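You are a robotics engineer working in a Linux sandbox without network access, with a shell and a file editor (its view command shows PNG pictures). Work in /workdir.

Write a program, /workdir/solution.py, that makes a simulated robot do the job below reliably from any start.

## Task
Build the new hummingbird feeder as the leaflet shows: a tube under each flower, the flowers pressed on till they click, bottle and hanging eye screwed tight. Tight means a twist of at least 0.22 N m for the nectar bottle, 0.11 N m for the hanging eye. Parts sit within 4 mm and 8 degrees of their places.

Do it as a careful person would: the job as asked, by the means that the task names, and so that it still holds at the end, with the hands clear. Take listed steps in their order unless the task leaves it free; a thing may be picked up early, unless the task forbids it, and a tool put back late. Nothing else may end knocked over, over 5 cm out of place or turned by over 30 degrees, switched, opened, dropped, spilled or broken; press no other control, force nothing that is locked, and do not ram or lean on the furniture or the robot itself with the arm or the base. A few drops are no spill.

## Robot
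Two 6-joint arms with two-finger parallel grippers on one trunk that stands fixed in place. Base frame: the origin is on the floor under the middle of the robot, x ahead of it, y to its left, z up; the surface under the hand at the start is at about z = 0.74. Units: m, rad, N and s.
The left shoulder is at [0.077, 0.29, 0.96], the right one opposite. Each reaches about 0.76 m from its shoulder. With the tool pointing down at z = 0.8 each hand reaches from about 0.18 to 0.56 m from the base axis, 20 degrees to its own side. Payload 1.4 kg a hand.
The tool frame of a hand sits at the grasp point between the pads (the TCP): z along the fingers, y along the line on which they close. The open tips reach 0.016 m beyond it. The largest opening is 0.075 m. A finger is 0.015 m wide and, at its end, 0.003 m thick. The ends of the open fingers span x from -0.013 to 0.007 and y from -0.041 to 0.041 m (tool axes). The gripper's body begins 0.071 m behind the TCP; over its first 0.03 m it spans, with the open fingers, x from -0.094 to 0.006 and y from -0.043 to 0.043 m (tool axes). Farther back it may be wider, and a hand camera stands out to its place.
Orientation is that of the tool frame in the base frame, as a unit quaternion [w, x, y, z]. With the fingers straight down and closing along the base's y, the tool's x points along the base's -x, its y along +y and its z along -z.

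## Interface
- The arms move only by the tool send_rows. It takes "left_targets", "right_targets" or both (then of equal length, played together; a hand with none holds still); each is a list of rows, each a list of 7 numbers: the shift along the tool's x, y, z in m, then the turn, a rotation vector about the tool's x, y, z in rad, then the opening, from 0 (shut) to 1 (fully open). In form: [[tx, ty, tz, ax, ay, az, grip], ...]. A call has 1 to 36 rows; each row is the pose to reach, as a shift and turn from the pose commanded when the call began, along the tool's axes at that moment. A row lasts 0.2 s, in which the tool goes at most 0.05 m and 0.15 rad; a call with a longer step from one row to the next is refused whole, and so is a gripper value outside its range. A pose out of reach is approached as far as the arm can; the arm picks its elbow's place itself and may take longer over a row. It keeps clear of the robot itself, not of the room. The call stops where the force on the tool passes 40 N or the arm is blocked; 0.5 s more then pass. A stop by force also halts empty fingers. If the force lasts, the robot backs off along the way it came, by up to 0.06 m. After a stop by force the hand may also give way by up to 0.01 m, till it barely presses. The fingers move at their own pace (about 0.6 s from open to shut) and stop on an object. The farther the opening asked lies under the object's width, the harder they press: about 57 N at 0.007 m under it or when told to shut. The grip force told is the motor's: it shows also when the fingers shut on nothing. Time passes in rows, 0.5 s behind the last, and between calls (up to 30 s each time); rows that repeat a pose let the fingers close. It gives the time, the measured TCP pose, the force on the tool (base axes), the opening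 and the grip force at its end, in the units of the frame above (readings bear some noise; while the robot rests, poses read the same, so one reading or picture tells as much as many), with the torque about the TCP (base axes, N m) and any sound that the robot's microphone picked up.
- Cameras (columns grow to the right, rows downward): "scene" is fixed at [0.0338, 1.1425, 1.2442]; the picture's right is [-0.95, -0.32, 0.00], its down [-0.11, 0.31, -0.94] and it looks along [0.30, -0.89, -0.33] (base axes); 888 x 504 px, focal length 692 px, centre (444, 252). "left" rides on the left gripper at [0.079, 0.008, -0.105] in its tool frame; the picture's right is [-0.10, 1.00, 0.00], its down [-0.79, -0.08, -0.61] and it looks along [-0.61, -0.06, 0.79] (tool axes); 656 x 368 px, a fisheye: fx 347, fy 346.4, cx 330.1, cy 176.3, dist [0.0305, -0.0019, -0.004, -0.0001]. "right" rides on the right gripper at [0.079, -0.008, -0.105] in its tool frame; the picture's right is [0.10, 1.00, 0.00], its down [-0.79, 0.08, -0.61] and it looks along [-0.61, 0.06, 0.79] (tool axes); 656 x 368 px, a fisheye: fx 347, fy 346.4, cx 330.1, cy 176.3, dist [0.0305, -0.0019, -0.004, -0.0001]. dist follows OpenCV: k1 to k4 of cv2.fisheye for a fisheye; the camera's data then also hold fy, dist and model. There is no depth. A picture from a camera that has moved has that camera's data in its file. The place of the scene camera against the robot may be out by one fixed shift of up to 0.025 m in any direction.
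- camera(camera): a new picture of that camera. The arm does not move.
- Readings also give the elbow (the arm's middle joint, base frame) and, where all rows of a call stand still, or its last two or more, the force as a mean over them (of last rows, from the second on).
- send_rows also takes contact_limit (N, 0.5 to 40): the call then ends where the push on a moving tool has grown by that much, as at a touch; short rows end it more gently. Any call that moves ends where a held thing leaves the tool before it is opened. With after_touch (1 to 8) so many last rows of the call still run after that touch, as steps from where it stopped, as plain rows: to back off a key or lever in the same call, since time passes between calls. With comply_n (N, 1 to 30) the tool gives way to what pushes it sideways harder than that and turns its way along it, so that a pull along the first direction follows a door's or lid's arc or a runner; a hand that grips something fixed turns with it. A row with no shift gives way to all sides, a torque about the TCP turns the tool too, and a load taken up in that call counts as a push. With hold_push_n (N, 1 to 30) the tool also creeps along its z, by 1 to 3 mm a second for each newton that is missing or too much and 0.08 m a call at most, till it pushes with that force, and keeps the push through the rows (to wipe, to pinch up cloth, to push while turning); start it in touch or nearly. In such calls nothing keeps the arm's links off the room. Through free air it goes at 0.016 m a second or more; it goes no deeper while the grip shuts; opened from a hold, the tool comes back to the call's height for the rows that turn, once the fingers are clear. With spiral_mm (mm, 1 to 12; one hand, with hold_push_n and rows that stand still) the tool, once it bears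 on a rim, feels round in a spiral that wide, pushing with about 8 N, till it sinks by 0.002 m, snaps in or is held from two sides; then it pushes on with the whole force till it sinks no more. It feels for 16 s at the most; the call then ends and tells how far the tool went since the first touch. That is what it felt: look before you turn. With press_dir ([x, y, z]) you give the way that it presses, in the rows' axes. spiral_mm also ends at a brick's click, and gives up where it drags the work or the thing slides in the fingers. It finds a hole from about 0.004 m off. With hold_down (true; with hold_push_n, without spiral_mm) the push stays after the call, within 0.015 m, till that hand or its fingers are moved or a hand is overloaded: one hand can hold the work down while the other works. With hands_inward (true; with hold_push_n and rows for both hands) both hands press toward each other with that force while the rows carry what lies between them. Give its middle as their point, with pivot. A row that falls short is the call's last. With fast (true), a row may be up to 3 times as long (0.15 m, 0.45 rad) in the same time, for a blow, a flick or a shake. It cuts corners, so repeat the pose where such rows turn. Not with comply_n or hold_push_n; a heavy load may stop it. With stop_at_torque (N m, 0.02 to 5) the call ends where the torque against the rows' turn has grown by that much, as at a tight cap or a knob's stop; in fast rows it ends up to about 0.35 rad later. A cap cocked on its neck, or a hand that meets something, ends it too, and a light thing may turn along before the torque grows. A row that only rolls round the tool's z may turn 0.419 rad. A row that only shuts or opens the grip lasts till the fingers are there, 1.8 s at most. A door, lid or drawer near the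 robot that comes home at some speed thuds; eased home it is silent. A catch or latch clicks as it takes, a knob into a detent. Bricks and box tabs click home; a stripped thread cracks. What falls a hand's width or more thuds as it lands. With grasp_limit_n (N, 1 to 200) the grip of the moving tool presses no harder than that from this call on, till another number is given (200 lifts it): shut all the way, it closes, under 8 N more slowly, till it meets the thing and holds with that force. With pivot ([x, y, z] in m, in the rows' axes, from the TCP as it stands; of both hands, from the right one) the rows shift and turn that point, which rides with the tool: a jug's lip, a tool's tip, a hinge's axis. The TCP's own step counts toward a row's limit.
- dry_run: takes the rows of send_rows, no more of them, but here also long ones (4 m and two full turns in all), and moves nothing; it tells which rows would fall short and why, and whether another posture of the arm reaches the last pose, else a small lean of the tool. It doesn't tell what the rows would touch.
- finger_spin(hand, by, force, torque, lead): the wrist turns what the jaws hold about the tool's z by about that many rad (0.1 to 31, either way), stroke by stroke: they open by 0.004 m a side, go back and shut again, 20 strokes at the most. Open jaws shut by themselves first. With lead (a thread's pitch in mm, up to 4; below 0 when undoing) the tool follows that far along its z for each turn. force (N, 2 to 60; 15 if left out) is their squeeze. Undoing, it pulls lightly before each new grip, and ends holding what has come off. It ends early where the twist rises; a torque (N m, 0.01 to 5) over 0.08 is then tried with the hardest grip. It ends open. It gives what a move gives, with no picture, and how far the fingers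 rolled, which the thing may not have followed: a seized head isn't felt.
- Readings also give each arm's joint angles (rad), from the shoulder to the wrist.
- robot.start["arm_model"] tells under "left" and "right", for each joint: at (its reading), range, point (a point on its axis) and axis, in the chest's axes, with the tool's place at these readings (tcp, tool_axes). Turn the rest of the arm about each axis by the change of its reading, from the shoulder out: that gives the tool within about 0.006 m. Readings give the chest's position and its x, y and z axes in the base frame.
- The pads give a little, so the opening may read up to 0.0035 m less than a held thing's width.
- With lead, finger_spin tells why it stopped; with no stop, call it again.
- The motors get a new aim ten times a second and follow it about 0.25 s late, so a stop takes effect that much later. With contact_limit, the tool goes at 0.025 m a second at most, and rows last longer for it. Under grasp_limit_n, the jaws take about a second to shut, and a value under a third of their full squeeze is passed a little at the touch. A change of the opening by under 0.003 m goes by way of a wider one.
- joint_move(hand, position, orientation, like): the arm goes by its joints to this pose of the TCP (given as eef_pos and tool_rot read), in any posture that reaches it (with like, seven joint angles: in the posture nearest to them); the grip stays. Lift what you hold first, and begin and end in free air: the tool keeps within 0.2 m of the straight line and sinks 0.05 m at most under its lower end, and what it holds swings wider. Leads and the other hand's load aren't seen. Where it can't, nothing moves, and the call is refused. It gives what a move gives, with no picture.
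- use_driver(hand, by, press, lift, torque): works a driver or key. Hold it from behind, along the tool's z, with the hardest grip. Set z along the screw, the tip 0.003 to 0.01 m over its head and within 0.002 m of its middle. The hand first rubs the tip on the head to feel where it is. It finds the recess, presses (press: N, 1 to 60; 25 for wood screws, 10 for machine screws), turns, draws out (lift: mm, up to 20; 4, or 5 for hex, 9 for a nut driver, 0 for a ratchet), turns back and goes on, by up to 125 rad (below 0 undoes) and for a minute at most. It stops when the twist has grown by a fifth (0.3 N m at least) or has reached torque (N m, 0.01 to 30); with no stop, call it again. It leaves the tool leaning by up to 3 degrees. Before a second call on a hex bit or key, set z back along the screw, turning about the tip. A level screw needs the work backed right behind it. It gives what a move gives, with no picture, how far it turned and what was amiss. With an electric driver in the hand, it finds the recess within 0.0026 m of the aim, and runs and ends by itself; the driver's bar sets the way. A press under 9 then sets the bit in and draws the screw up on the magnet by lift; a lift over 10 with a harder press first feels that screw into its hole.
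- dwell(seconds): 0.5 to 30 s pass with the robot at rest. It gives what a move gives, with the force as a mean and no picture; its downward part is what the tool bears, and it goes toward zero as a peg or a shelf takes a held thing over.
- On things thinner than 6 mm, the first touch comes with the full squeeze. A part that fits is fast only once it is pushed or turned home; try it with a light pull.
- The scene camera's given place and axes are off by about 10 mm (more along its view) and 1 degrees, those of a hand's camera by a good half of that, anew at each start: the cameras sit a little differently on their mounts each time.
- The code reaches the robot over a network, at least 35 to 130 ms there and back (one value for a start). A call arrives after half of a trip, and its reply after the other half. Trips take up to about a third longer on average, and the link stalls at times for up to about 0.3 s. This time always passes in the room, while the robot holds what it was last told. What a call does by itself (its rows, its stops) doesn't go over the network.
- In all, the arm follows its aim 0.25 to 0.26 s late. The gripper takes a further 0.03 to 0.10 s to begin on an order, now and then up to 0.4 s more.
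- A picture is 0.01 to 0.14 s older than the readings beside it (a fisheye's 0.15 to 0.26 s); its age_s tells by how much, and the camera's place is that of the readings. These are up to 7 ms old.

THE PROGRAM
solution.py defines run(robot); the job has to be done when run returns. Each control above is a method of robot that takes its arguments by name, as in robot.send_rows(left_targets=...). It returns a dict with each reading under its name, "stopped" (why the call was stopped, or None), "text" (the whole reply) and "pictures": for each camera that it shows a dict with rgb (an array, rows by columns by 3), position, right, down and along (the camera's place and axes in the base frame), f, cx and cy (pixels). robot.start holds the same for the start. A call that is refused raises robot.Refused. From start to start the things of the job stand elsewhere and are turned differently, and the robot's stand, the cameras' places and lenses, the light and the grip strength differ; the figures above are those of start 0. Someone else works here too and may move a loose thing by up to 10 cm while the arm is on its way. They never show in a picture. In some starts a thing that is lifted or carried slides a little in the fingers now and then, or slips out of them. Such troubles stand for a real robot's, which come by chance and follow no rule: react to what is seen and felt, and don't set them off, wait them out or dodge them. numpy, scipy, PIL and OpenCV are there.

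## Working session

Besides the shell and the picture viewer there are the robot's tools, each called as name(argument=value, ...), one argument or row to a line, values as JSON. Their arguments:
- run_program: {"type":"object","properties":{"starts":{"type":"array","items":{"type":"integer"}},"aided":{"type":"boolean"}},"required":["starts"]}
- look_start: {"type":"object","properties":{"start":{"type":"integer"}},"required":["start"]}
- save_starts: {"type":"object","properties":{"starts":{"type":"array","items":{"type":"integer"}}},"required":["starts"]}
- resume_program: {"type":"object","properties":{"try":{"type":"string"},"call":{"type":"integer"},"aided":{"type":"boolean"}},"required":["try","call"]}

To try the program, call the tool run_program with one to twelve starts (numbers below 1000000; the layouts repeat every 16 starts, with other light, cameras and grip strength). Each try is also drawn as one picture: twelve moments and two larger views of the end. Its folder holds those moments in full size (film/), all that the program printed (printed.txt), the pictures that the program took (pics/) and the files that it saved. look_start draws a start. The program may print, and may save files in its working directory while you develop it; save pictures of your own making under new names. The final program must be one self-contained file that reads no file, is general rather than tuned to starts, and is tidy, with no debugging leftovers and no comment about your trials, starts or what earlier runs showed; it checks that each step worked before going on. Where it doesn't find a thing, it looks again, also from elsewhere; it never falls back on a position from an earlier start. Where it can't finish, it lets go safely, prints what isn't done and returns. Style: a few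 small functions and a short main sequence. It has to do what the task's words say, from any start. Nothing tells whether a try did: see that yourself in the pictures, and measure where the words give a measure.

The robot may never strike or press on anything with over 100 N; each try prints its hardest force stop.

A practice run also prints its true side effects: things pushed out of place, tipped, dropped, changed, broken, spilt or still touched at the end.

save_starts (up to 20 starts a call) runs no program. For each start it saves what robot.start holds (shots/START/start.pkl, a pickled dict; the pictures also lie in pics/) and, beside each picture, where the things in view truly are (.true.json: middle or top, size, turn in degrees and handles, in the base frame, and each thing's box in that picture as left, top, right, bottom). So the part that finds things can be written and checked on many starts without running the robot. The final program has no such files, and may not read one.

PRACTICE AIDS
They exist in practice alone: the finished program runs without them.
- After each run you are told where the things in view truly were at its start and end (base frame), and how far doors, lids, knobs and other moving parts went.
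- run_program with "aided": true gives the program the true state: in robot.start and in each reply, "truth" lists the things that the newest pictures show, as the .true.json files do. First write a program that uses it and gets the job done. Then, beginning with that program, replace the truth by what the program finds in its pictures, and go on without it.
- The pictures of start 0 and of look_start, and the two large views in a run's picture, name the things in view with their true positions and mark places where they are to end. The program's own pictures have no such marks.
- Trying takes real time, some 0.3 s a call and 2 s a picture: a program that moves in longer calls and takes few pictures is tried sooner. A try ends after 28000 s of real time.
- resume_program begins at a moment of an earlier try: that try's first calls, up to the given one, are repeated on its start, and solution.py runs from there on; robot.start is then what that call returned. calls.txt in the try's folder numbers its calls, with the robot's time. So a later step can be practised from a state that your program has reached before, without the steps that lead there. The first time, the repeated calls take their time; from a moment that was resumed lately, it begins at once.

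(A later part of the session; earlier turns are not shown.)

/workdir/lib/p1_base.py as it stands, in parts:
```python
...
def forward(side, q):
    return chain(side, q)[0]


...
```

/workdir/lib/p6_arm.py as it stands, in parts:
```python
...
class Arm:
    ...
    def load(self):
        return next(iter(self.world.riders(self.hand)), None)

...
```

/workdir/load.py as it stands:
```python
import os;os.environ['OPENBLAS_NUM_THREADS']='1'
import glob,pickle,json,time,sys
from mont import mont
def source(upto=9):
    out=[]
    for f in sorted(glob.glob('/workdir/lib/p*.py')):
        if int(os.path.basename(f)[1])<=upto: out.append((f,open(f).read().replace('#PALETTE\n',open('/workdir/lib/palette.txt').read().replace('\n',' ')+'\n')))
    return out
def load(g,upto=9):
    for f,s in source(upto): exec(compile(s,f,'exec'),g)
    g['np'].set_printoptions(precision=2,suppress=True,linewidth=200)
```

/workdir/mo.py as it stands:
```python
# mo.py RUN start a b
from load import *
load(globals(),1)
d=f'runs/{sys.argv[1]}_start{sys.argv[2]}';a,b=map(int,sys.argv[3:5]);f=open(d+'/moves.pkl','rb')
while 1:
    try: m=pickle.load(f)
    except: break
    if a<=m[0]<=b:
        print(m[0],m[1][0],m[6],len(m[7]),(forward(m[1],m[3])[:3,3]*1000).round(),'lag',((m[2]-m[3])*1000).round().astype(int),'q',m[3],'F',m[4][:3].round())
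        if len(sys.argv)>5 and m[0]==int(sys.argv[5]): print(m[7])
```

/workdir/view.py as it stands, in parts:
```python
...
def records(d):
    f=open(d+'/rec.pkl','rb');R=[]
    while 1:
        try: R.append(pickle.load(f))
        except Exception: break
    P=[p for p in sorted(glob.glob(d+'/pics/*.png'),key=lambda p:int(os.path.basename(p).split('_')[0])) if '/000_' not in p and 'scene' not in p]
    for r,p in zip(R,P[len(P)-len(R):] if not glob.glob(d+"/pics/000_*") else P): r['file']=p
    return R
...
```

View /workdir/v/m.png

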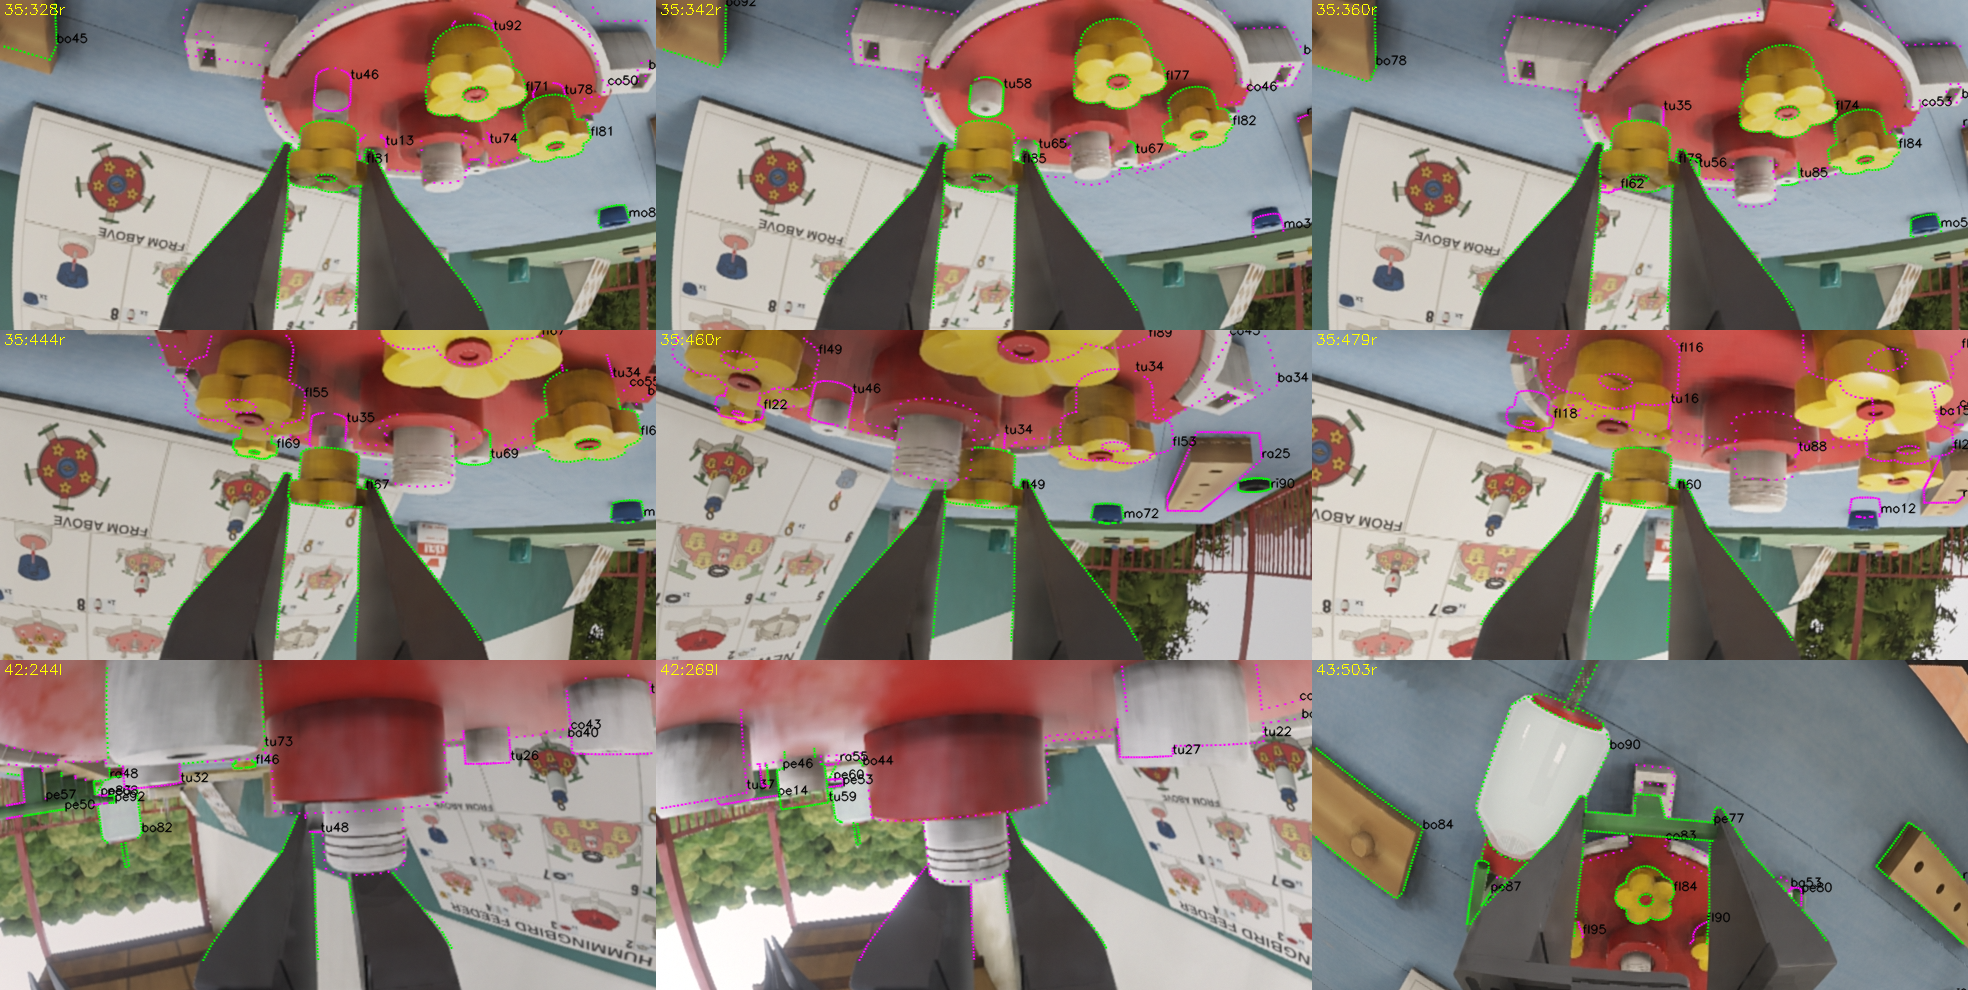

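```bash
cd /workdir && cat > cm.py <<'E'
from view import *
for s in sys.argv[2:]:
    d=f'runs/{sys.argv[1]}_start{s}';R=records(d);D=[]
    for r in R:
        j=json.load(open(r['file'][:-4]+'.json'));T=forward(r['side'],r['q'])
        D.append((r['call'],r['side'],inv(T)@np.r_[j['position'],1],r['q'][2]))
    med={s:np.median([x[2] for x in D if x[1]==s],0) for s in SHOULDER}
    e=np.array([norm(x[2]-med[x[1]]) for x in D])*1000
    print(s,len(e),np.percentile(e,[50,90,99]),' '.join('%d:%.1f(q%.2f)'%(x[0],v,x[3]) for x,v in zip(D,e) if v>0.9))
print(j)
E
python cm.py 023 35 42 37 38 44; sed -n 326,330p runs/023_start35/calls.txt | cut -c1-300; python mo.py 023 35 300 345
```

```text
35 358 [0.38 1.04 2.16] 3:1.0(q1.76) 12:1.1(q1.68) 21:0.9(q1.24) 24:2.5(q1.59) 30:2.0(q1.70) 264:1.3(q0.69) 312:1.0(q0.54) 374:1.3(q2.39) 380:1.4(q2.40) 430:1.2(q1.13) 432:1.2(q1.18) 434:1.4(q1.19) 438:1.0(q1.18) 442:5.0(q0.45) 444:1.6(q0.47) 458:1.6(q0.51) 460:2.3(q0.42) 469:1.0(q0.75) 479:2.7(q0.55) 493:1.9(q2.65) 499:1.4(q2.68) 502:1.4(q2.04) 504:1.3(q2.05) 506:1.2(q2.06) 511:1.5(q2.04) 619:2.0(q1.48) 621:1.7(q1.51) 623:1.7(q1.52) 628:1.6(q1.50) 729:1.3(q2.32) 731:1.0(q2.31) 733:1.2(q2.30) 738:1.1(q2.28) 758:1.5(q1.69) 760:1.6(q1.73) 762:1.9(q1.75) 767:1.9(q1.72) 770:1.0(q1.09) 776:1.1(q1.11) 1028:1.0(q1.05) 1030:1.1(q0.94) 1032:1.2(q0.83) 1039:1.1(q0.82) 1113:1.3(q0.71)
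42 308 [0.73 2.05 2.47] 16:0.9(q1.42) 25:2.0(q1.70) 31:1.5(q1.78) 130:0.9(q0.98) 133:1.1(q1.15) 135:1.0(q1.12) 142:1.0(q1.05) 152:0.9(q1.82) 161:1.0(q1.88) 198:1.0(q2.32) 206:0.9(q2.32) 281:1.5(q1.12) 284:1.5(q1.11) 291:1.0(q1.42) 297:1.3(q1.21) 325:1.9(q1.16) 327:1.8(q0.96) 329:2.0(q0.83) 333:1.8(q0.82) 337:1.7(q1.06) 339:1.8(q1.05) 340:1.8(q1.05) 342:1.9(q1.06) 344:1.7(q1.05) 352:1.6(q1.02) 385:2.3(q2.46) 387:2.0(q2.49) 389:1.9(q2.50) 394:1.7(q2.48) 437:1.5(q1.12) 439:1.0(q1.10) 441:1.5(q1.07) 449:1.1(q1.06) 494:2.4(q1.89) 496:2.4(q1.92) 498:1.9(q1.94) 502:2.2(q1.91) 525:2.4(q1.95) 527:2.2(q1.98) 529:2.5(q1.99) 534:2.5(q1.96) 543:0.9(q0.94) 552:2.5(q1.98) 554:2.4(q2.03) 556:2.5(q2.05) 560:2.0(q2.01) 563:1.4(q1.63) 565:1.3(q1.63) 566:1.3(q1.63) 569:1.5(q1.63) 571:1.6(q1.63) 577:1.4(q1.63) 580:2.2(q2.09) 582:2.3(q2.13) 584:2.2(q2.16) 589:2.6(q2.13) 593:1.3(q0.82) 595:1.2(q0.81) 596:1.2(q0.81) 600:1.4(q0.83) 602:1.4(q0.83) 604:1.3(q0.83) 606:1.4(q0.80) 610:1.4(q0.78) 613:1.2(q0.78) 617:1.2(q0.79) 619:1.5(q0.78) 621:1.3(q0.78) 623:1.1(q0.76) 625:1.2(q0.75) 631:1.4(q0.77) 635:2.5(q2.09) 637:2.3(q2.13) 639:2.2(q2.16) 643:2.2(q2.12) 646:2.2(q1.25) 647:2.2(q1.25) 649:2.2(q1.26) 652:2.0(q1.26) 659:2.3(q1.26) 696:1.3(q1.23) 698:1.4(q1.27) 700:1.4(q1.29) 704:1.3(q1.26) 723:2.4(q1.20) 726:2.1(q1.11) 728:2.3(q1.19) 736:1.8(q1.15) 739:1.4(q1.20) 741:1.5(q1.26) 749:2.2(q1.09) 752:2.3(q1.13) 754:2.4(q1.19) 763:2.0(q1.17) 766:1.9(q1.21) 768:1.7(q1.26) 777:2.0(q1.07) 780:2.4(q1.14) 782:2.2(q1.20) 790:2.0(q1.17) 793:1.8(q1.22) 795:1.8(q1.27) 849:1.0(q0.91) 866:1.0(q2.28) 868:0.9(q2.31) 875:0.9(q2.31) 891:1.9(q0.88) 903:1.9(q0.89) 915:1.8(q0.86) 926:2.0(q0.91) 937:1.8(q0.87) 950:1.7(q0.92) 962:1.8(q0.88) 974:1.7(q0.86) 985:1.6(q0.89) 999:1.8(q0.90) 1010:1.8(q0.88) 1022:1.7(q0.91) 1047:1.0(q0.89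) 1049:1.4(q0.90) 1051:1.4(q1.00) 1061:1.2(q0.88)
37 288 [0.51 1.91 2.17] 7:0.9(q1.80) 25:2.0(q1.65) 31:1.0(q1.75) 77:1.0(q0.86) 106:1.1(q2.14) 112:1.0(q2.13) 196:1.9(q0.84) 198:2.0(q0.87) 200:1.9(q0.88) 207:1.8(q0.83) 224:1.4(q1.23) 226:1.3(q1.27) 228:1.2(q1.27) 235:1.0(q1.25) 262:0.9(q1.93) 280:1.7(q2.07) 282:1.7(q2.10) 284:1.8(q2.11) 288:1.8(q2.10) 355:2.0(q1.99) 357:2.2(q2.03) 359:2.2(q2.05) 363:2.0(q2.02) 381:2.0(q2.11) 383:2.3(q2.15) 385:2.0(q2.19) 390:2.1(q2.15) 400:0.9(q2.14) 406:1.0(q2.13) 410:2.1(q2.21) 412:2.6(q2.25) 414:2.1(q2.28) 418:1.9(q2.24) 422:1.5(q1.40) 424:1.4(q1.42) 425:1.3(q1.42) 429:1.5(q1.42) 435:1.7(q1.40) 439:2.0(q2.27) 441:2.1(q2.31) 443:2.0(q2.35) 447:2.2(q2.31) 450:1.0(q2.07) 452:1.3(q2.09) 453:1.3(q2.09) 456:1.1(q2.09) 466:1.2(q2.32) 468:1.5(q2.36) 470:1.4(q2.39) 475:1.6(q2.36) 479:1.6(q1.50) 480:1.6(q1.50) 483:1.7(q1.52) 489:1.2(q1.49) 549:1.9(q1.52) 552:2.0(q1.57) 554:2.0(q1.62) 562:1.6(q1.59) 565:1.8(q1.60) 567:1.7(q1.65) 575:1.6(q1.56) 578:1.8(q1.60) 580:1.9(q1.64) 590:1.6(q1.57) 593:1.7(q1.60) 595:2.0(q1.64) 604:2.0(q1.58) 607:1.9(q1.60) 609:1.8(q1.65) 617:1.7(q1.58) 620:1.6(q1.60) 622:1.8(q1.65) 847:1.5(q1.29) 850:2.0(q1.30) 852:1.8(q1.38) 861:1.8(q1.30) 864:1.6(q1.30) 866:1.8(q1.38) 875:1.6(q1.27) 878:2.1(q1.31) 880:1.6(q1.39) 888:1.5(q1.27) 891:1.9(q1.31) 893:1.8(q1.39) 901:1.8(q1.29) 904:1.8(q1.31) 906:2.1(q1.40) 914:1.9(q1.29) 917:1.9(q1.32) 919:2.0(q1.40) 941:1.5(q1.35) 943:1.7(q1.43) 953:1.5(q1.33)
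38 338 [0.46 1.42 2.62] 24:2.5(q1.73) 30:1.3(q1.82) 247:1.3(q1.41) 286:1.5(q1.39) 288:1.3(q1.41) 290:1.6(q1.42) 294:1.5(q1.41) 307:1.0(q0.94) 349:1.0(q1.17) 351:1.0(q1.17) 353:1.0(q1.15) 360:1.0(q1.14) 443:1.6(q2.26) 445:1.8(q2.31) 447:1.7(q2.34) 452:1.4(q2.30) 470:1.6(q2.32) 472:1.5(q2.37) 474:1.7(q2.39) 478:1.7(q2.36) 481:1.9(q0.96) 483:2.0(q0.99) 484:2.0(q0.99) 488:1.7(q0.98) 490:1.6(q0.98) 496:1.7(q0.97) 500:2.8(q2.30) 502:2.5(q2.36) 504:2.6(q2.39) 509:2.6(q2.35) 558:1.7(q0.83) 580:1.9(q0.75) 590:1.0(q0.88) 610:1.3(q0.76) 612:1.2(q0.77) 613:1.2(q0.77) 615:1.4(q0.79) 617:1.6(q0.77) 621:1.2(q0.79) 623:1.3(q0.81) 625:1.7(q0.79) 628:1.4(q0.80) 634:1.2(q0.80) 639:1.2(q0.81) 641:1.4(q0.80) 645:3.4(q0.78) 651:1.2(q0.83) 655:1.2(q0.84) 657:1.4(q0.83) 660:1.4(q0.83) 662:1.5(q0.84) 664:1.2(q0.82) 670:1.3(q0.83) 673:1.3(q0.83) 680:1.3(q0.84) 682:1.2(q0.84) 689:1.4(q0.83) 692:2.8(q0.83) 694:1.1(q0.84) 696:1.6(q0.82) 700:1.4(q0.76) 706:1.4(q0.78) 715:1.3(q0.83) 719:1.6(q2.28) 721:1.4(q2.33) 723:1.2(q2.36) 728:1.2(q2.33) 738:1.6(q0.58) 753:1.3(q0.65) 792:1.1(q0.81) 806:1.4(q2.63) 811:0.9(q2.63) 814:1.1(q2.06) 1054:2.5(q0.59) 1079:1.4(q0.70)
44 262 [0.67 1.91 2.25] 25:2.0(q1.69) 31:1.3(q1.78) 98:1.1(q1.65) 102:1.1(q1.67) 212:1.2(q1.79) 214:1.0(q1.81) 216:1.2(q1.82) 221:1.2(q1.81) 238:1.2(q1.77) 240:1.3(q1.79) 242:1.1(q1.80) 247:1.0(q1.78) 268:1.0(q2.21) 270:1.0(q2.24) 272:1.1(q2.26) 277:1.0(q2.24) 322:1.6(q2.38) 324:1.7(q2.41) 326:1.9(q2.43) 331:1.8(q2.41) 335:1.5(q0.95) 337:1.5(q0.95) 338:1.6(q0.95) 341:1.8(q0.97) 346:1.6(q0.95) 350:1.9(q2.13) 352:1.9(q2.17) 354:2.0(q2.19) 358:2.4(q2.16) 378:2.1(q2.28) 380:2.2(q2.31) 382:2.6(q2.35) 387:2.3(q2.31) 391:1.2(q0.83) 397:1.0(q0.84) 400:0.9(q0.83) 410:2.1(q2.32) 412:2.0(q2.37) 414:2.2(q2.41) 419:2.2(q2.37) 422:0.9(q1.07) 423:0.9(q1.07) 432:1.0(q1.09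) 435:1.4(q2.30) 437:1.1(q2.35) 439:1.5(q2.38) 444:1.3(q2.34) 448:1.6(q1.59) 449:1.6(q1.59) 452:1.7(q1.62) 454:1.5(q1.62) 456:1.3(q1.61) 458:1.4(q1.61) 460:1.4(q1.62) 462:1.3(q1.60) 464:1.5(q1.60) 466:1.6(q1.60) 468:1.0(q1.62) 470:1.4(q1.61) 473:1.6(q1.61) 475:1.2(q1.62) 477:1.5(q1.60) 480:1.2(q1.60) 482:1.2(q1.60) 488:1.3(q1.61) 491:2.0(q2.31) 493:1.9(q2.36) 495:2.0(q2.38) 500:1.9(q2.35) 503:1.7(q1.50) 505:2.2(q1.51) 506:2.2(q1.51) 508:1.8(q1.51) 514:2.2(q1.49) 551:1.2(q0.82) 555:1.2(q0.92) 560:1.3(q0.86) 574:2.1(q1.20) 577:1.9(q1.19) 579:1.7(q1.26) 588:1.9(q1.27) 591:1.5(q1.29) 593:1.3(q1.34) 602:1.9(q1.19) 605:1.6(q1.21) 607:1.7(q1.26) 616:1.5(q1.26) 619:1.5(q1.29) 621:1.6(q1.34) 629:2.2(q1.18) 632:2.0(q1.21) 634:2.2(q1.27) 642:1.4(q1.28) 645:1.4(q1.30) 647:1.2(q1.34) 696:1.0(q0.80) 733:2.1(q1.03) 745:1.8(q0.96) 756:1.6(q0.98) 767:1.6(q0.98) 778:1.8(q0.97) 791:1.8(q0.97) 802:1.5(q0.97) 814:1.8(q0.96) 826:1.9(q0.97) 838:1.6(q0.99) 849:1.4(q0.97) 860:1.8(q0.98) 884:0.9(q0.98) 888:1.4(q1.09)
{'position': [0.4056, -0.1899, 1.0668], 'right': [-0.9793, 0.202, -0.0152], 'down': [0.1135, 0.6086, 0.7853], 'along': [0.1679, 0.7673, -0.6189], 'f': 347.0, 'cx': 330.1, 'cy': 176.3, 'fy': 346.4, 'dist': [0.0305, -0.0019, -0.004, -0.0001], 'model': 'fisheye', 'age_s': 0.173}
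326 498.1 s camera
327 499.9 s send_rows
328 500.0 s camera
329 501.1 s send_rows
330 504.1 s send_rows
301 r shake 10 [ 538. -293.  749.] lag [ 2 -7 -6  0 -4 -1] q [-0.04  0.81  1.68  0.19 -0.25 -0.4 ] F [-1.  0. -1.]
302 r grip 2 [ 538. -293.  749.] lag [ 2 -6 -7  1 -4 -1] q [-0.04  0.81  1.68  0.19 -0.25 -0.4 ] F [ 0.  0. -1.]
303 r grip 2 [ 538. -293.  750.] lag [ 2 -7 -6  0 -4  0] q [-0.04  0.81  1.68  0.19 -0.25 -0.4 ] F [-2. -0.  1.]
304 r follow 8 [ 539. -294.  769.] lag [ 2 -4 -6  3  0  0] q [-0.04  0.77  1.67  0.24 -0.25 -0.4 ] F [ 2. -1. -1.]
306 r follow 21 [558.  17. 805.] lag [  1 -16   5  -7   4  -4] q [0.57 1.22 0.63 0.82 0.03 0.03] F [ 3.  1. -1.]
309 r follow 4 [565.  24. 810.] lag [ 1 -7 20 -3 -1  1] q [0.57 1.28 0.5  0.87 0.02 0.03] F [ 5.  3. -1.]
310 r follow 4 [560.  20. 801.] lag [  1  -4 -15   7   0   0] q [0.57 1.28 0.54 0.86 0.02 0.03] F [-3. -3. -1.]
313 r follow 4 [563.  23. 800.] lag [  2   0 -11  10   0   3] q [0.58 1.3  0.51 0.86 0.02 0.02] F [ 5.  3. -1.]
314 r shake 10 [563.  23. 800.] lag [  2 -26  44 -27  -5  -1] q [0.58 1.32 0.45 0.9  0.02 0.02] F [ 2.  3. -0.]
315 r shake 10 [558.  21. 800.] lag [ 2 -9 13  9 -4 -3] q [0.58 1.3  0.48 0.9  0.02 0.03] F [ 3.  2. -0.]
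317 r follow 4 [563.  23. 805.] lag [  3  21 -50  14   2  -2] q [0.57 1.26 0.56 0.84 0.02 0.03] F [-0.  0. -1.]
318 r shake 10 [564.  26. 798.] lag [  1 -27  21 -24  -5  -1] q [0.58 1.31 0.48 0.86 0.02 0.03] F [-1. -1. -1.]
319 r shake 10 [562.  23. 802.] lag [  1 -25  37 -17  -3  -1] q [0.58 1.31 0.47 0.89 0.02 0.02] F [ 3.  2. -0.]
321 r follow 4 [561.  23. 799.] lag [  0 -12  -3 -12   0  -2] q [0.58 1.3  0.51 0.86 0.02 0.03] F [-2. -2.  0.]
322 r follow 4 [563.  23. 801.] lag [  1   1 -23  10   0   1] q [0.58 1.28 0.54 0.84 0.02 0.03] F [-2. -2. -2.]
323 r shake 10 [561.  22. 796.] lag [  1 -23   9 -22  -3  -3] q [0.58 1.3  0.5  0.87 0.02 0.03] F [-2. -2. -2.]
324 r shake 10 [562.  23. 802.] lag [  0   3 -21  10  -5  -2] q [0.58 1.28 0.53 0.85 0.02 0.03] F [-1. -2. -1.]
325 r follow 8 [564.  25. 798.] lag [ 0 17 -5 15  1  0] q [0.58 1.28 0.55 0.82 0.02 0.03] F [-4. -2.  1.]
327 r follow 5 [568.  26. 812.] lag [ 1  7  0  5  1 -2] q [0.57 1.27 0.52 0.84 0.02 0.03] F [ 2.  2. -1.]
329 r grip 2 [563.  23. 803.] lag [  1  11 -36  10   1  -2] q [0.57 1.27 0.56 0.83 0.02 0.03] F [-4. -4.  0.]
330 r follow 12 [548.  12. 830.] lag [  1 -12 -30  -3   0   1] q [0.57 1.16 0.64 0.89 0.02 0.03] F [-1. -1. -1.]
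331 r follow 24 [ 276. -466.  974.] lag [-2  2  1 -6 -3 -1] q [-0.49  0.09  1.77  1.36  0.01 -1.37] F [-1.  2. -1.]
334 l follow 22 [452. 116. 940.] lag [ 2 -9  6 -8 -1  3] q [-0.43  0.85  0.77  1.48  0.   -0.04] F [ 2. -0.  0.]
337 l follow 22 [269. 476. 971.] lag [-1  1 -1 -2 12 -1] q [ 0.53  0.04  1.82  1.3  -0.01  1.39] F [0. 1. 1.]
340 r follow 28 [562.  21. 815.] lag [ -2 -16  25   0   0   0] q [0.58 1.29 0.45 0.92 0.03 0.03] F [3. 2. 1.]
343 r grip 2 [561.  22. 815.] lag [ -1   7 -30  15   2   0] q [0.58 1.29 0.47 0.91 0.03 0.03] F [2. 1. 0.]
344 r follow 12 [541.   8. 844.] lag [  0  -5 -42  21   0   1] q [0.58 1.08 0.76 0.85 0.03 0.02] F [-3. -1. -2.]
345 r follow 23 [ 277. -466.  971.] lag [-3  2 -2 -4 -3 -4] q [-0.49  0.09  1.78  1.35  0.01 -1.37] F [-1.  1. -1.]
```

```bash
cd /workdir && cat > ft.py <<'E'
import glob,re,sys
rows=[]
for run in sys.argv[1:]:
  for d in sorted(glob.glob(f'runs/{run}_start*')):
    cur=None;kind=''
    for l in open(d+'/log.txt'):
        w=l.split()
        if len(w)<3: continue
        if w[2]=='PICK': kind=w[3].split('(')[0]
        if w[2]=='FIT':
            m=re.search(r'tilt (\S+) r(\d+) q3 (\S+) q5 (\S+) q6 (\S+)',l);cur=[kind,d[5:8]+':'+d.split('start')[1],int(w[0]),*map(float,m.groups()),0]
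        if cur and w[2]=='aimed': cur[-1]+=1
        if cur and w[2] in('after','MISHAP'): rows.append(cur+[int(w[0])-cur[2],w[2]=='after']);cur=None
import numpy as np
for lo,hi in ((0,.7),(.7,.8),(.8,.9),(.9,1.1),(1.1,4)):
    for a,b in((-50,18),(18,32),(32,40),(40,60)):
        s=[r for r in rows if lo<=r[5]<hi and a<=r[3]<b]
        if s: print('q3',lo,hi,'tilt',a,b,'n',len(s),'tries %.1f calls %.0f fail %d'%(np.mean([r[8] for r in s]),np.mean([r[9] for r in s]),sum(not r[10] for r in s)))
for r in rows:
    if r[8]>3: print(r)
E
python ft.py 021 022 023; for s in 34 37 44; do echo == $s; awk '/PICK (bottle|eye)/{p=1} /PICK moat/{p=0} p' runs/023_start$s/log.txt | grep -E "stroke|tighten|PICK" | awk '{printf "%s ", substr($3,1,1) $4; if($3=="tighten") printf "@%d ",$5; if($3=="stroke") printf "z%s ",$7}'; echo; done
```

```text
q3 0 0.7 tilt 18 32 n 1 tries 1.0 calls 18 fail 0
q3 0 0.7 tilt 32 40 n 3 tries 0.3 calls 12 fail 2
q3 0 0.7 tilt 40 60 n 3 tries 0.0 calls 6 fail 3
q3 0.7 0.8 tilt 32 40 n 3 tries 1.0 calls 21 fail 2
q3 0.8 0.9 tilt -50 18 n 3 tries 2.0 calls 26 fail 0
q3 0.8 0.9 tilt 18 32 n 5 tries 0.8 calls 15 fail 1
q3 0.8 0.9 tilt 32 40 n 3 tries 4.0 calls 55 fail 0
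q3 0.9 1.1 tilt -50 18 n 43 tries 1.4 calls 20 fail 5
q3 0.9 1.1 tilt 18 32 n 25 tries 1.3 calls 20 fail 1
q3 0.9 1.1 tilt 32 40 n 3 tries 1.3 calls 24 fail 0
q3 0.9 1.1 tilt 40 60 n 6 tries 3.2 calls 38 fail 3
q3 1.1 4 tilt -50 18 n 108 tries 1.7 calls 21 fail 6
q3 1.1 4 tilt 18 32 n 26 tries 1.2 calls 18 fail 1
q3 1.1 4 tilt 32 40 n 12 tries 1.6 calls 25 fail 0
q3 1.1 4 tilt 40 60 n 11 tries 3.7 calls 43 fail 2
['flower', '021:32', 309, 5.0, 401.0, 1.47, 0.0, 0.1, 8, 71, False]
['perch', '021:32', 502, 6.0, 383.0, 1.66, -0.1, -1.0, 4, 35, True]
['perch', '021:32', 578, 7.0, 354.0, 1.79, 0.1, 0.5, 4, 42, True]
['perch', '021:32', 632, 21.0, 503.0, 1.12, 0.3, 0.9, 4, 36, True]
['flower', '021:33', 414, 6.0, 431.0, 1.29, 0.0, 0.0, 8, 81, False]
['flower', '021:33', 497, 6.0, 378.0, 1.69, 0.1, 0.8, 7, 55, True]
['tube', '021:36', 190, 43.0, 576.0, 1.33, 0.6, 0.7, 8, 79, False]
['tube', '021:36', 283, 50.0, 600.0, 1.55, 0.2, 0.1, 7, 93, True]
['flower', '021:36', 508, 5.0, 460.0, 1.12, -0.0, -0.2, 4, 44, True]
['flower', '021:36', 564, 5.0, 425.0, 1.39, 0.0, -0.0, 7, 73, True]
['flower', '021:45', 267, 12.0, 446.0, 1.4, 0.0, 0.0, 5, 43, True]
['perch', '021:45', 517, 18.0, 490.0, 1.22, -0.2, -0.6, 5, 41, True]
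['perch', '021:45', 604, -1.0, 391.0, 1.69, -0.0, -1.5, 4, 37, True]
['perch', '022:45', 204, 14.0, 494.0, 1.02, -0.2, -1.1, 4, 38, False]
['perch', '022:45', 244, 14.0, 494.0, 1.04, -0.2, -1.1, 6, 68, False]
['perch', '022:45', 314, 15.0, 493.0, 1.11, -0.2, -1.1, 8, 76, False]
['perch', '023:34', 431, 20.0, 531.0, 0.92, -0.2, -0.5, 4, 54, True]
['eye', '023:35', 1039, 53.0, 597.0, 1.09, 0.0, 0.0, 7, 74, True]
['moat', '023:37', 651, 49.0, 544.0, 1.58, 0.1, 0.1, 8, 78, False]
['moat', '023:37', 731, 48.0, 542.0, 1.22, -0.6, -0.7, 8, 79, True]
['flower', '023:38', 222, 5.0, 423.0, 1.45, 0.0, -0.0, 7, 57, True]
['perch', '023:38', 509, 41.0, 622.0, 0.98, -0.3, -0.3, 8, 96, False]
['perch', '023:38', 607, 38.0, 598.0, 0.82, 0.4, 0.8, 8, 108, True]
['perch', '023:42', 589, 14.0, 511.0, 0.88, -0.2, -0.7, 4, 42, True]
['perch', '023:44', 444, 7.0, 401.0, 1.63, 0.1, 1.4, 5, 44, True]
== 34
Pbottle(612 Pbottle(468 Pbottle(451 s120.0 z801.3] s70.0 z800.1] s90.0 z799.3] s70.0 z798.2] s70.0 z797.6] s90.0 z796.3] s-450.0 z796.6] t550.0 @181 t560.0 @165 Peye(526 s-130.0 z926.8] t60.0 @256 t50.0 @206 t70.0 @160 t80.0 @117 t90.0 @77 t100.0 @41 t80.0 @3 t80.0 @-33 t70.0 @-71 t80.0 @-105 t90.0 @-140 t80.0 @-169 s70.0 z925.6] s80.0 z925.4] s60.0 z925.4] s80.0 z924.6] s70.0 z924.7] s10.0 z924.5] s50.0 z924.6] s80.0 z924.1] s80.0 z923.8] s70.0 z923.1] s60.0 z922.9] s-140.0 z923.7] t260.0 @223 t270.0 @190 t300.0 @159 t310.0 @130 t320.0 @105 t320.0 @81 t320.0 @58 t320.0 @36 t400.0 @15 t350.0 @-4 
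== 37
Pbottle(567 s60.0 z801.0] s110.0 z799.8] s70.0 z798.8] s40.0 z797.8] s50.0 z796.9] s50.0 z795.8] s-160.0 z795.4] t330.0 @362 t410.0 @329 t480.0 @307 t540.0 @290 Peye(515 s50.0 z925.1] s50.0 z924.4] s60.0 z923.9] s60.0 z923.6] s60.0 z923.1] s40.0 z922.9] s-90.0 z922.9] t170.0 @390 t180.0 @348 t220.0 @304 t190.0 @264 t200.0 @224 t250.0 @186 t230.0 @152 t240.0 @119 t280.0 @86 t290.0 @56 t330.0 @28 t340.0 @3 s-300.0 z922.9] t390.0 @1493 t390.0 @1469 
== 44
Pbottle(527 s70.0 z800.7] s130.0 z799.5] s90.0 z798.5] s80.0 z797.4] s140.0 z796.5] s60.0 z795.4] s-340.0 z796.0] t480.0 @75 t530.0 @52 Peye(589 s-90.0 z926.7] t60.0 @-830 t50.0 @-856 t30.0 @-883 t70.0 @-910 t90.0 @-939 t60.0 @-966 t20.0 @-996 t80.0 @-1020 t80.0 @-1044 t70.0 @-1062 t0.0 @-1069 t-10.0 @-1070 s90.0 z925.3] s80.0 z924.8] s60.0 z924.5] s50.0 z924.3] s70.0 z924.0] s80.0 z923.7] s80.0 z923.2] s40.0 z923.0] s60.0 z922.7] s60.0 z922.4] s80.0 z922.3] s-250.0 z922.9] t270.0 @101 t290.0 @68 t280.0 @40 t340.0 @13 t300.0 @-11 t300.0 @-34 t340.0 @-59 t350.0 @-84 t370.0 @-106 t360.0 @-130 t370.0 @-151 t360.0 @-172 s-340.0 z922.8] t380.0 @1310 t400.0 @1293 
```

```bash
cd /workdir && cat lay.py fake.py; ls runs | tail -40 | tr '\n' ' '; python lay.py; ls -t v | head -3
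```

```text
import json,glob,numpy as np
for s in range(16):
    T={}
    for f in glob.glob(f'shots/{s}/**/*.true.json',recursive=True):
        d=json.load(open(f))
        for t in (d if isinstance(d,list) else d.get('things',d.get('truth',[]))): T[t['name']+str(t['centre'])]=t
    out={}
    for t in T.values():
        n=t['name'];c=np.array(t['centre']);r=min(np.hypot(c[0]-.06,c[1]-y) for y in (.3,-.3))
        k=next((k for k in ('basin','cover','tube','flower','perch','ring','bottle','moat','eye','leaflet') if k in n.lower()),None)
        if k and 'rack' not in n: out.setdefault(k,[]).append((r,c,t.get('tilt',0)))
    print(s,' '.join('%s(%d,%d r%d%s)'%(k[:3],*(np.mean([x[1] for x in v],0)[:2]*100).round(),round(100*max(x[0] for x in v)),' T%d'%max(x[2] for x in v) if max(x[2] for x in v)>10 else '') for k,v in sorted(out.items())))
# offline logic test: ideal robot, everything seen where it is thought to be.  fake.py STATE kinds...
from load import *
load(globals());exec(open('lib/dbg.py').read())
os.makedirs('/tmp/fk',exist_ok=True);os.chdir('/tmp/fk');G.log=sys.stdout
def checkpoint(*a): pass
_note=note
def note(*a):
    if not a[0].startswith('  ') or os.environ.get('V'): _note(*a)
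def send(self,C,opening=None,**o):
    G.calls+=1;G.t=time.process_time();assert np.isfinite(C).all()
    if opening is not None: self.opening=opening
    n=sys._getframe(1);name=n.f_code.co_name;h=self.hand;q=h.q;w=self.opening;r={'stopped':None,self.side+'_ft_torque':[0,0,0]}
    if name=='follow':
        P=n.f_locals['path'];q=P[-1]
        if slack(P).min()<0: _note('limit',sys._getframe(2).f_code.co_name,sys._getframe(3).f_code.co_name)
        g=min(hand_gap(forward(h.side,p),h.width,ROBOT) for p in P)
        if g<0.012: _note('SELF',g,sys._getframe(2).f_code.co_name,sys._getframe(3).f_code.co_name)
        if n.f_locals['twist']: r[self.side+'_ft_torque'][2]=1
        if n.f_locals['push']>5: self.heard+='snap'
        if o:
            b=self.load;b.turned=getattr(b,'turned',0)+abs(P[-1,5]-P[0,5]);r['stopped']=b.turned>19 and 'torque'
    if name=='shake': q=q+np.r_[0,0,0,n.f_locals['change']]
    if w==0: w=G.w
    self.command=q+self.sag;h.moved(q,w);return r
def look(self,search=()):
    for b in self.world.things(): b.seen=True;b.q=b.quality=1;b.credit=2
_g=Builder.grasp
def grasp(self,arm,plan,d): G.w=plan.grasp.width;_g(self,arm,plan,d)
Arm.send,Arm.look,Builder.grasp=send,look,grasp
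Arm.rest=World.observe=World.probe=World.discover=lambda *a:None
class Rb:
    class Refused(Exception): pass
if __name__=='__main__':
    b=restore(sys.argv[1],Rb);build(b,sys.argv[2:] or PLACES)
010_start21 011_start21 012_start21 013_start21 014_start21 015_start21 016_start21 017_start21 018_start32 018_start33 018_start34 018_start35 018_start36 018_start38 018_start39 018_start40 018_start41 018_start42 018_start43 018_start45 019_start33 019_start40 020_start33 020_start45 021_start32 021_start33 021_start36 021_start45 022_start32 022_start34 022_start42 022_start45 023_start34 023_start35 023_start37 023_start38 023_start40 023_start42 023_start43 023_start44 0 bas(44,-7 r44) cov(69,16 r65) flo(42,-39 r39) moa(66,35 r61) per(36,-36 r33) rin(46,37 r41) tub(31,23 r34)
1 bas(51,-1 r54) cov(62,32 r56) flo(47,-14 r47) moa(46,46 r43) per(32,-20 r32) rin(30,32 r24) tub(39,19 r41)
2 bas(51,-2 r53) cov(63,33 r57) flo(37,-32 r41) moa(46,41 r42) per(35,-35 r33) rin(31,14 r30) tub(41,8 r49)
3 bas(54,8 r53) cov(63,30 r57) flo(62,-10 r67) moa(52,54 r52) per(42,-21 r41) rin(35,37 r30) tub(46,31 r54)
4 bas(49,-13 r46) cov(57,11 r55) flo(73,-36 r71) moa(77,20 r71) per(42,-44 r42) rin(70,35 r64) tub(55,7 r68)
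5 bas(39,-13 r37) cov(51,11 r48) flo(47,-21 r56) moa(70,16 r66) per(31,-39 r31) rin(34,35 r28) tub(34,13 r39)
6 bas(46,4 r48) cov(71,39 r66) flo(35,-4 r40) moa(42,45 r39) per(31,-26 r29) rin(24,39 r20) tub(33,25 r45)
7 bas(48,-6 r49) cov(50,17 r46) flo(31,-14 r32) moa(67,26 r61) per(36,-33 r32) rin(44,30 r38) tub(40,13 r65)
8 bas(36,4 r40) cov(42,27 r36) flo(20,-10 r31) moa(42,48 r40) per(28,-23 r27) rin(34,45 r32) tub(37,37 r50)
9 bas(44,3 r47) cov(60,40 r55) flo(26,-4 r34) moa(41,45 r38) per(29,-25 r29) rin(58,20 r53) tub(34,24 r41)
10 bas(48,-15 r45) cov(60,8 r58) flo(46,-27 r57) moa(77,16 r72) per(36,-40 r37) rin(69,36 r64) tub(50,4 r62)
11 bas(43,-12 r41) cov(41,12 r39) flo(27,-17 r31) moa(57,34 r51) per(30,-44 r33) rin(37,33 r31) tub(23,-8 r33 T82)
12 bas(44,-8 r44) cov(51,14 r48) flo(24,-28 r25) moa(37,35 r32) per(31,-36 r29) rin(58,27 r52) tub(36,14 r38)
13 bas(40,-8 r41) cov(54,18 r49) flo(41,-13 r51) moa(37,40 r33) per(31,-37 r30) rin(26,38 r21) tub(40,26 r50)
14 bas(53,2 r54) cov(56,28 r51) flo(53,-39 r54) moa(52,48 r50) per(30,-25 r29) rin(30,12 r30) tub(41,20 r41)
15 bas(54,-2 r56) cov(53,26 r47) flo(35,0 r39) moa(67,47 r63) per(33,-24 r33) rin(58,42 r54) tub(40,27 r55)
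m.png
sv45.png
sv38.png
```

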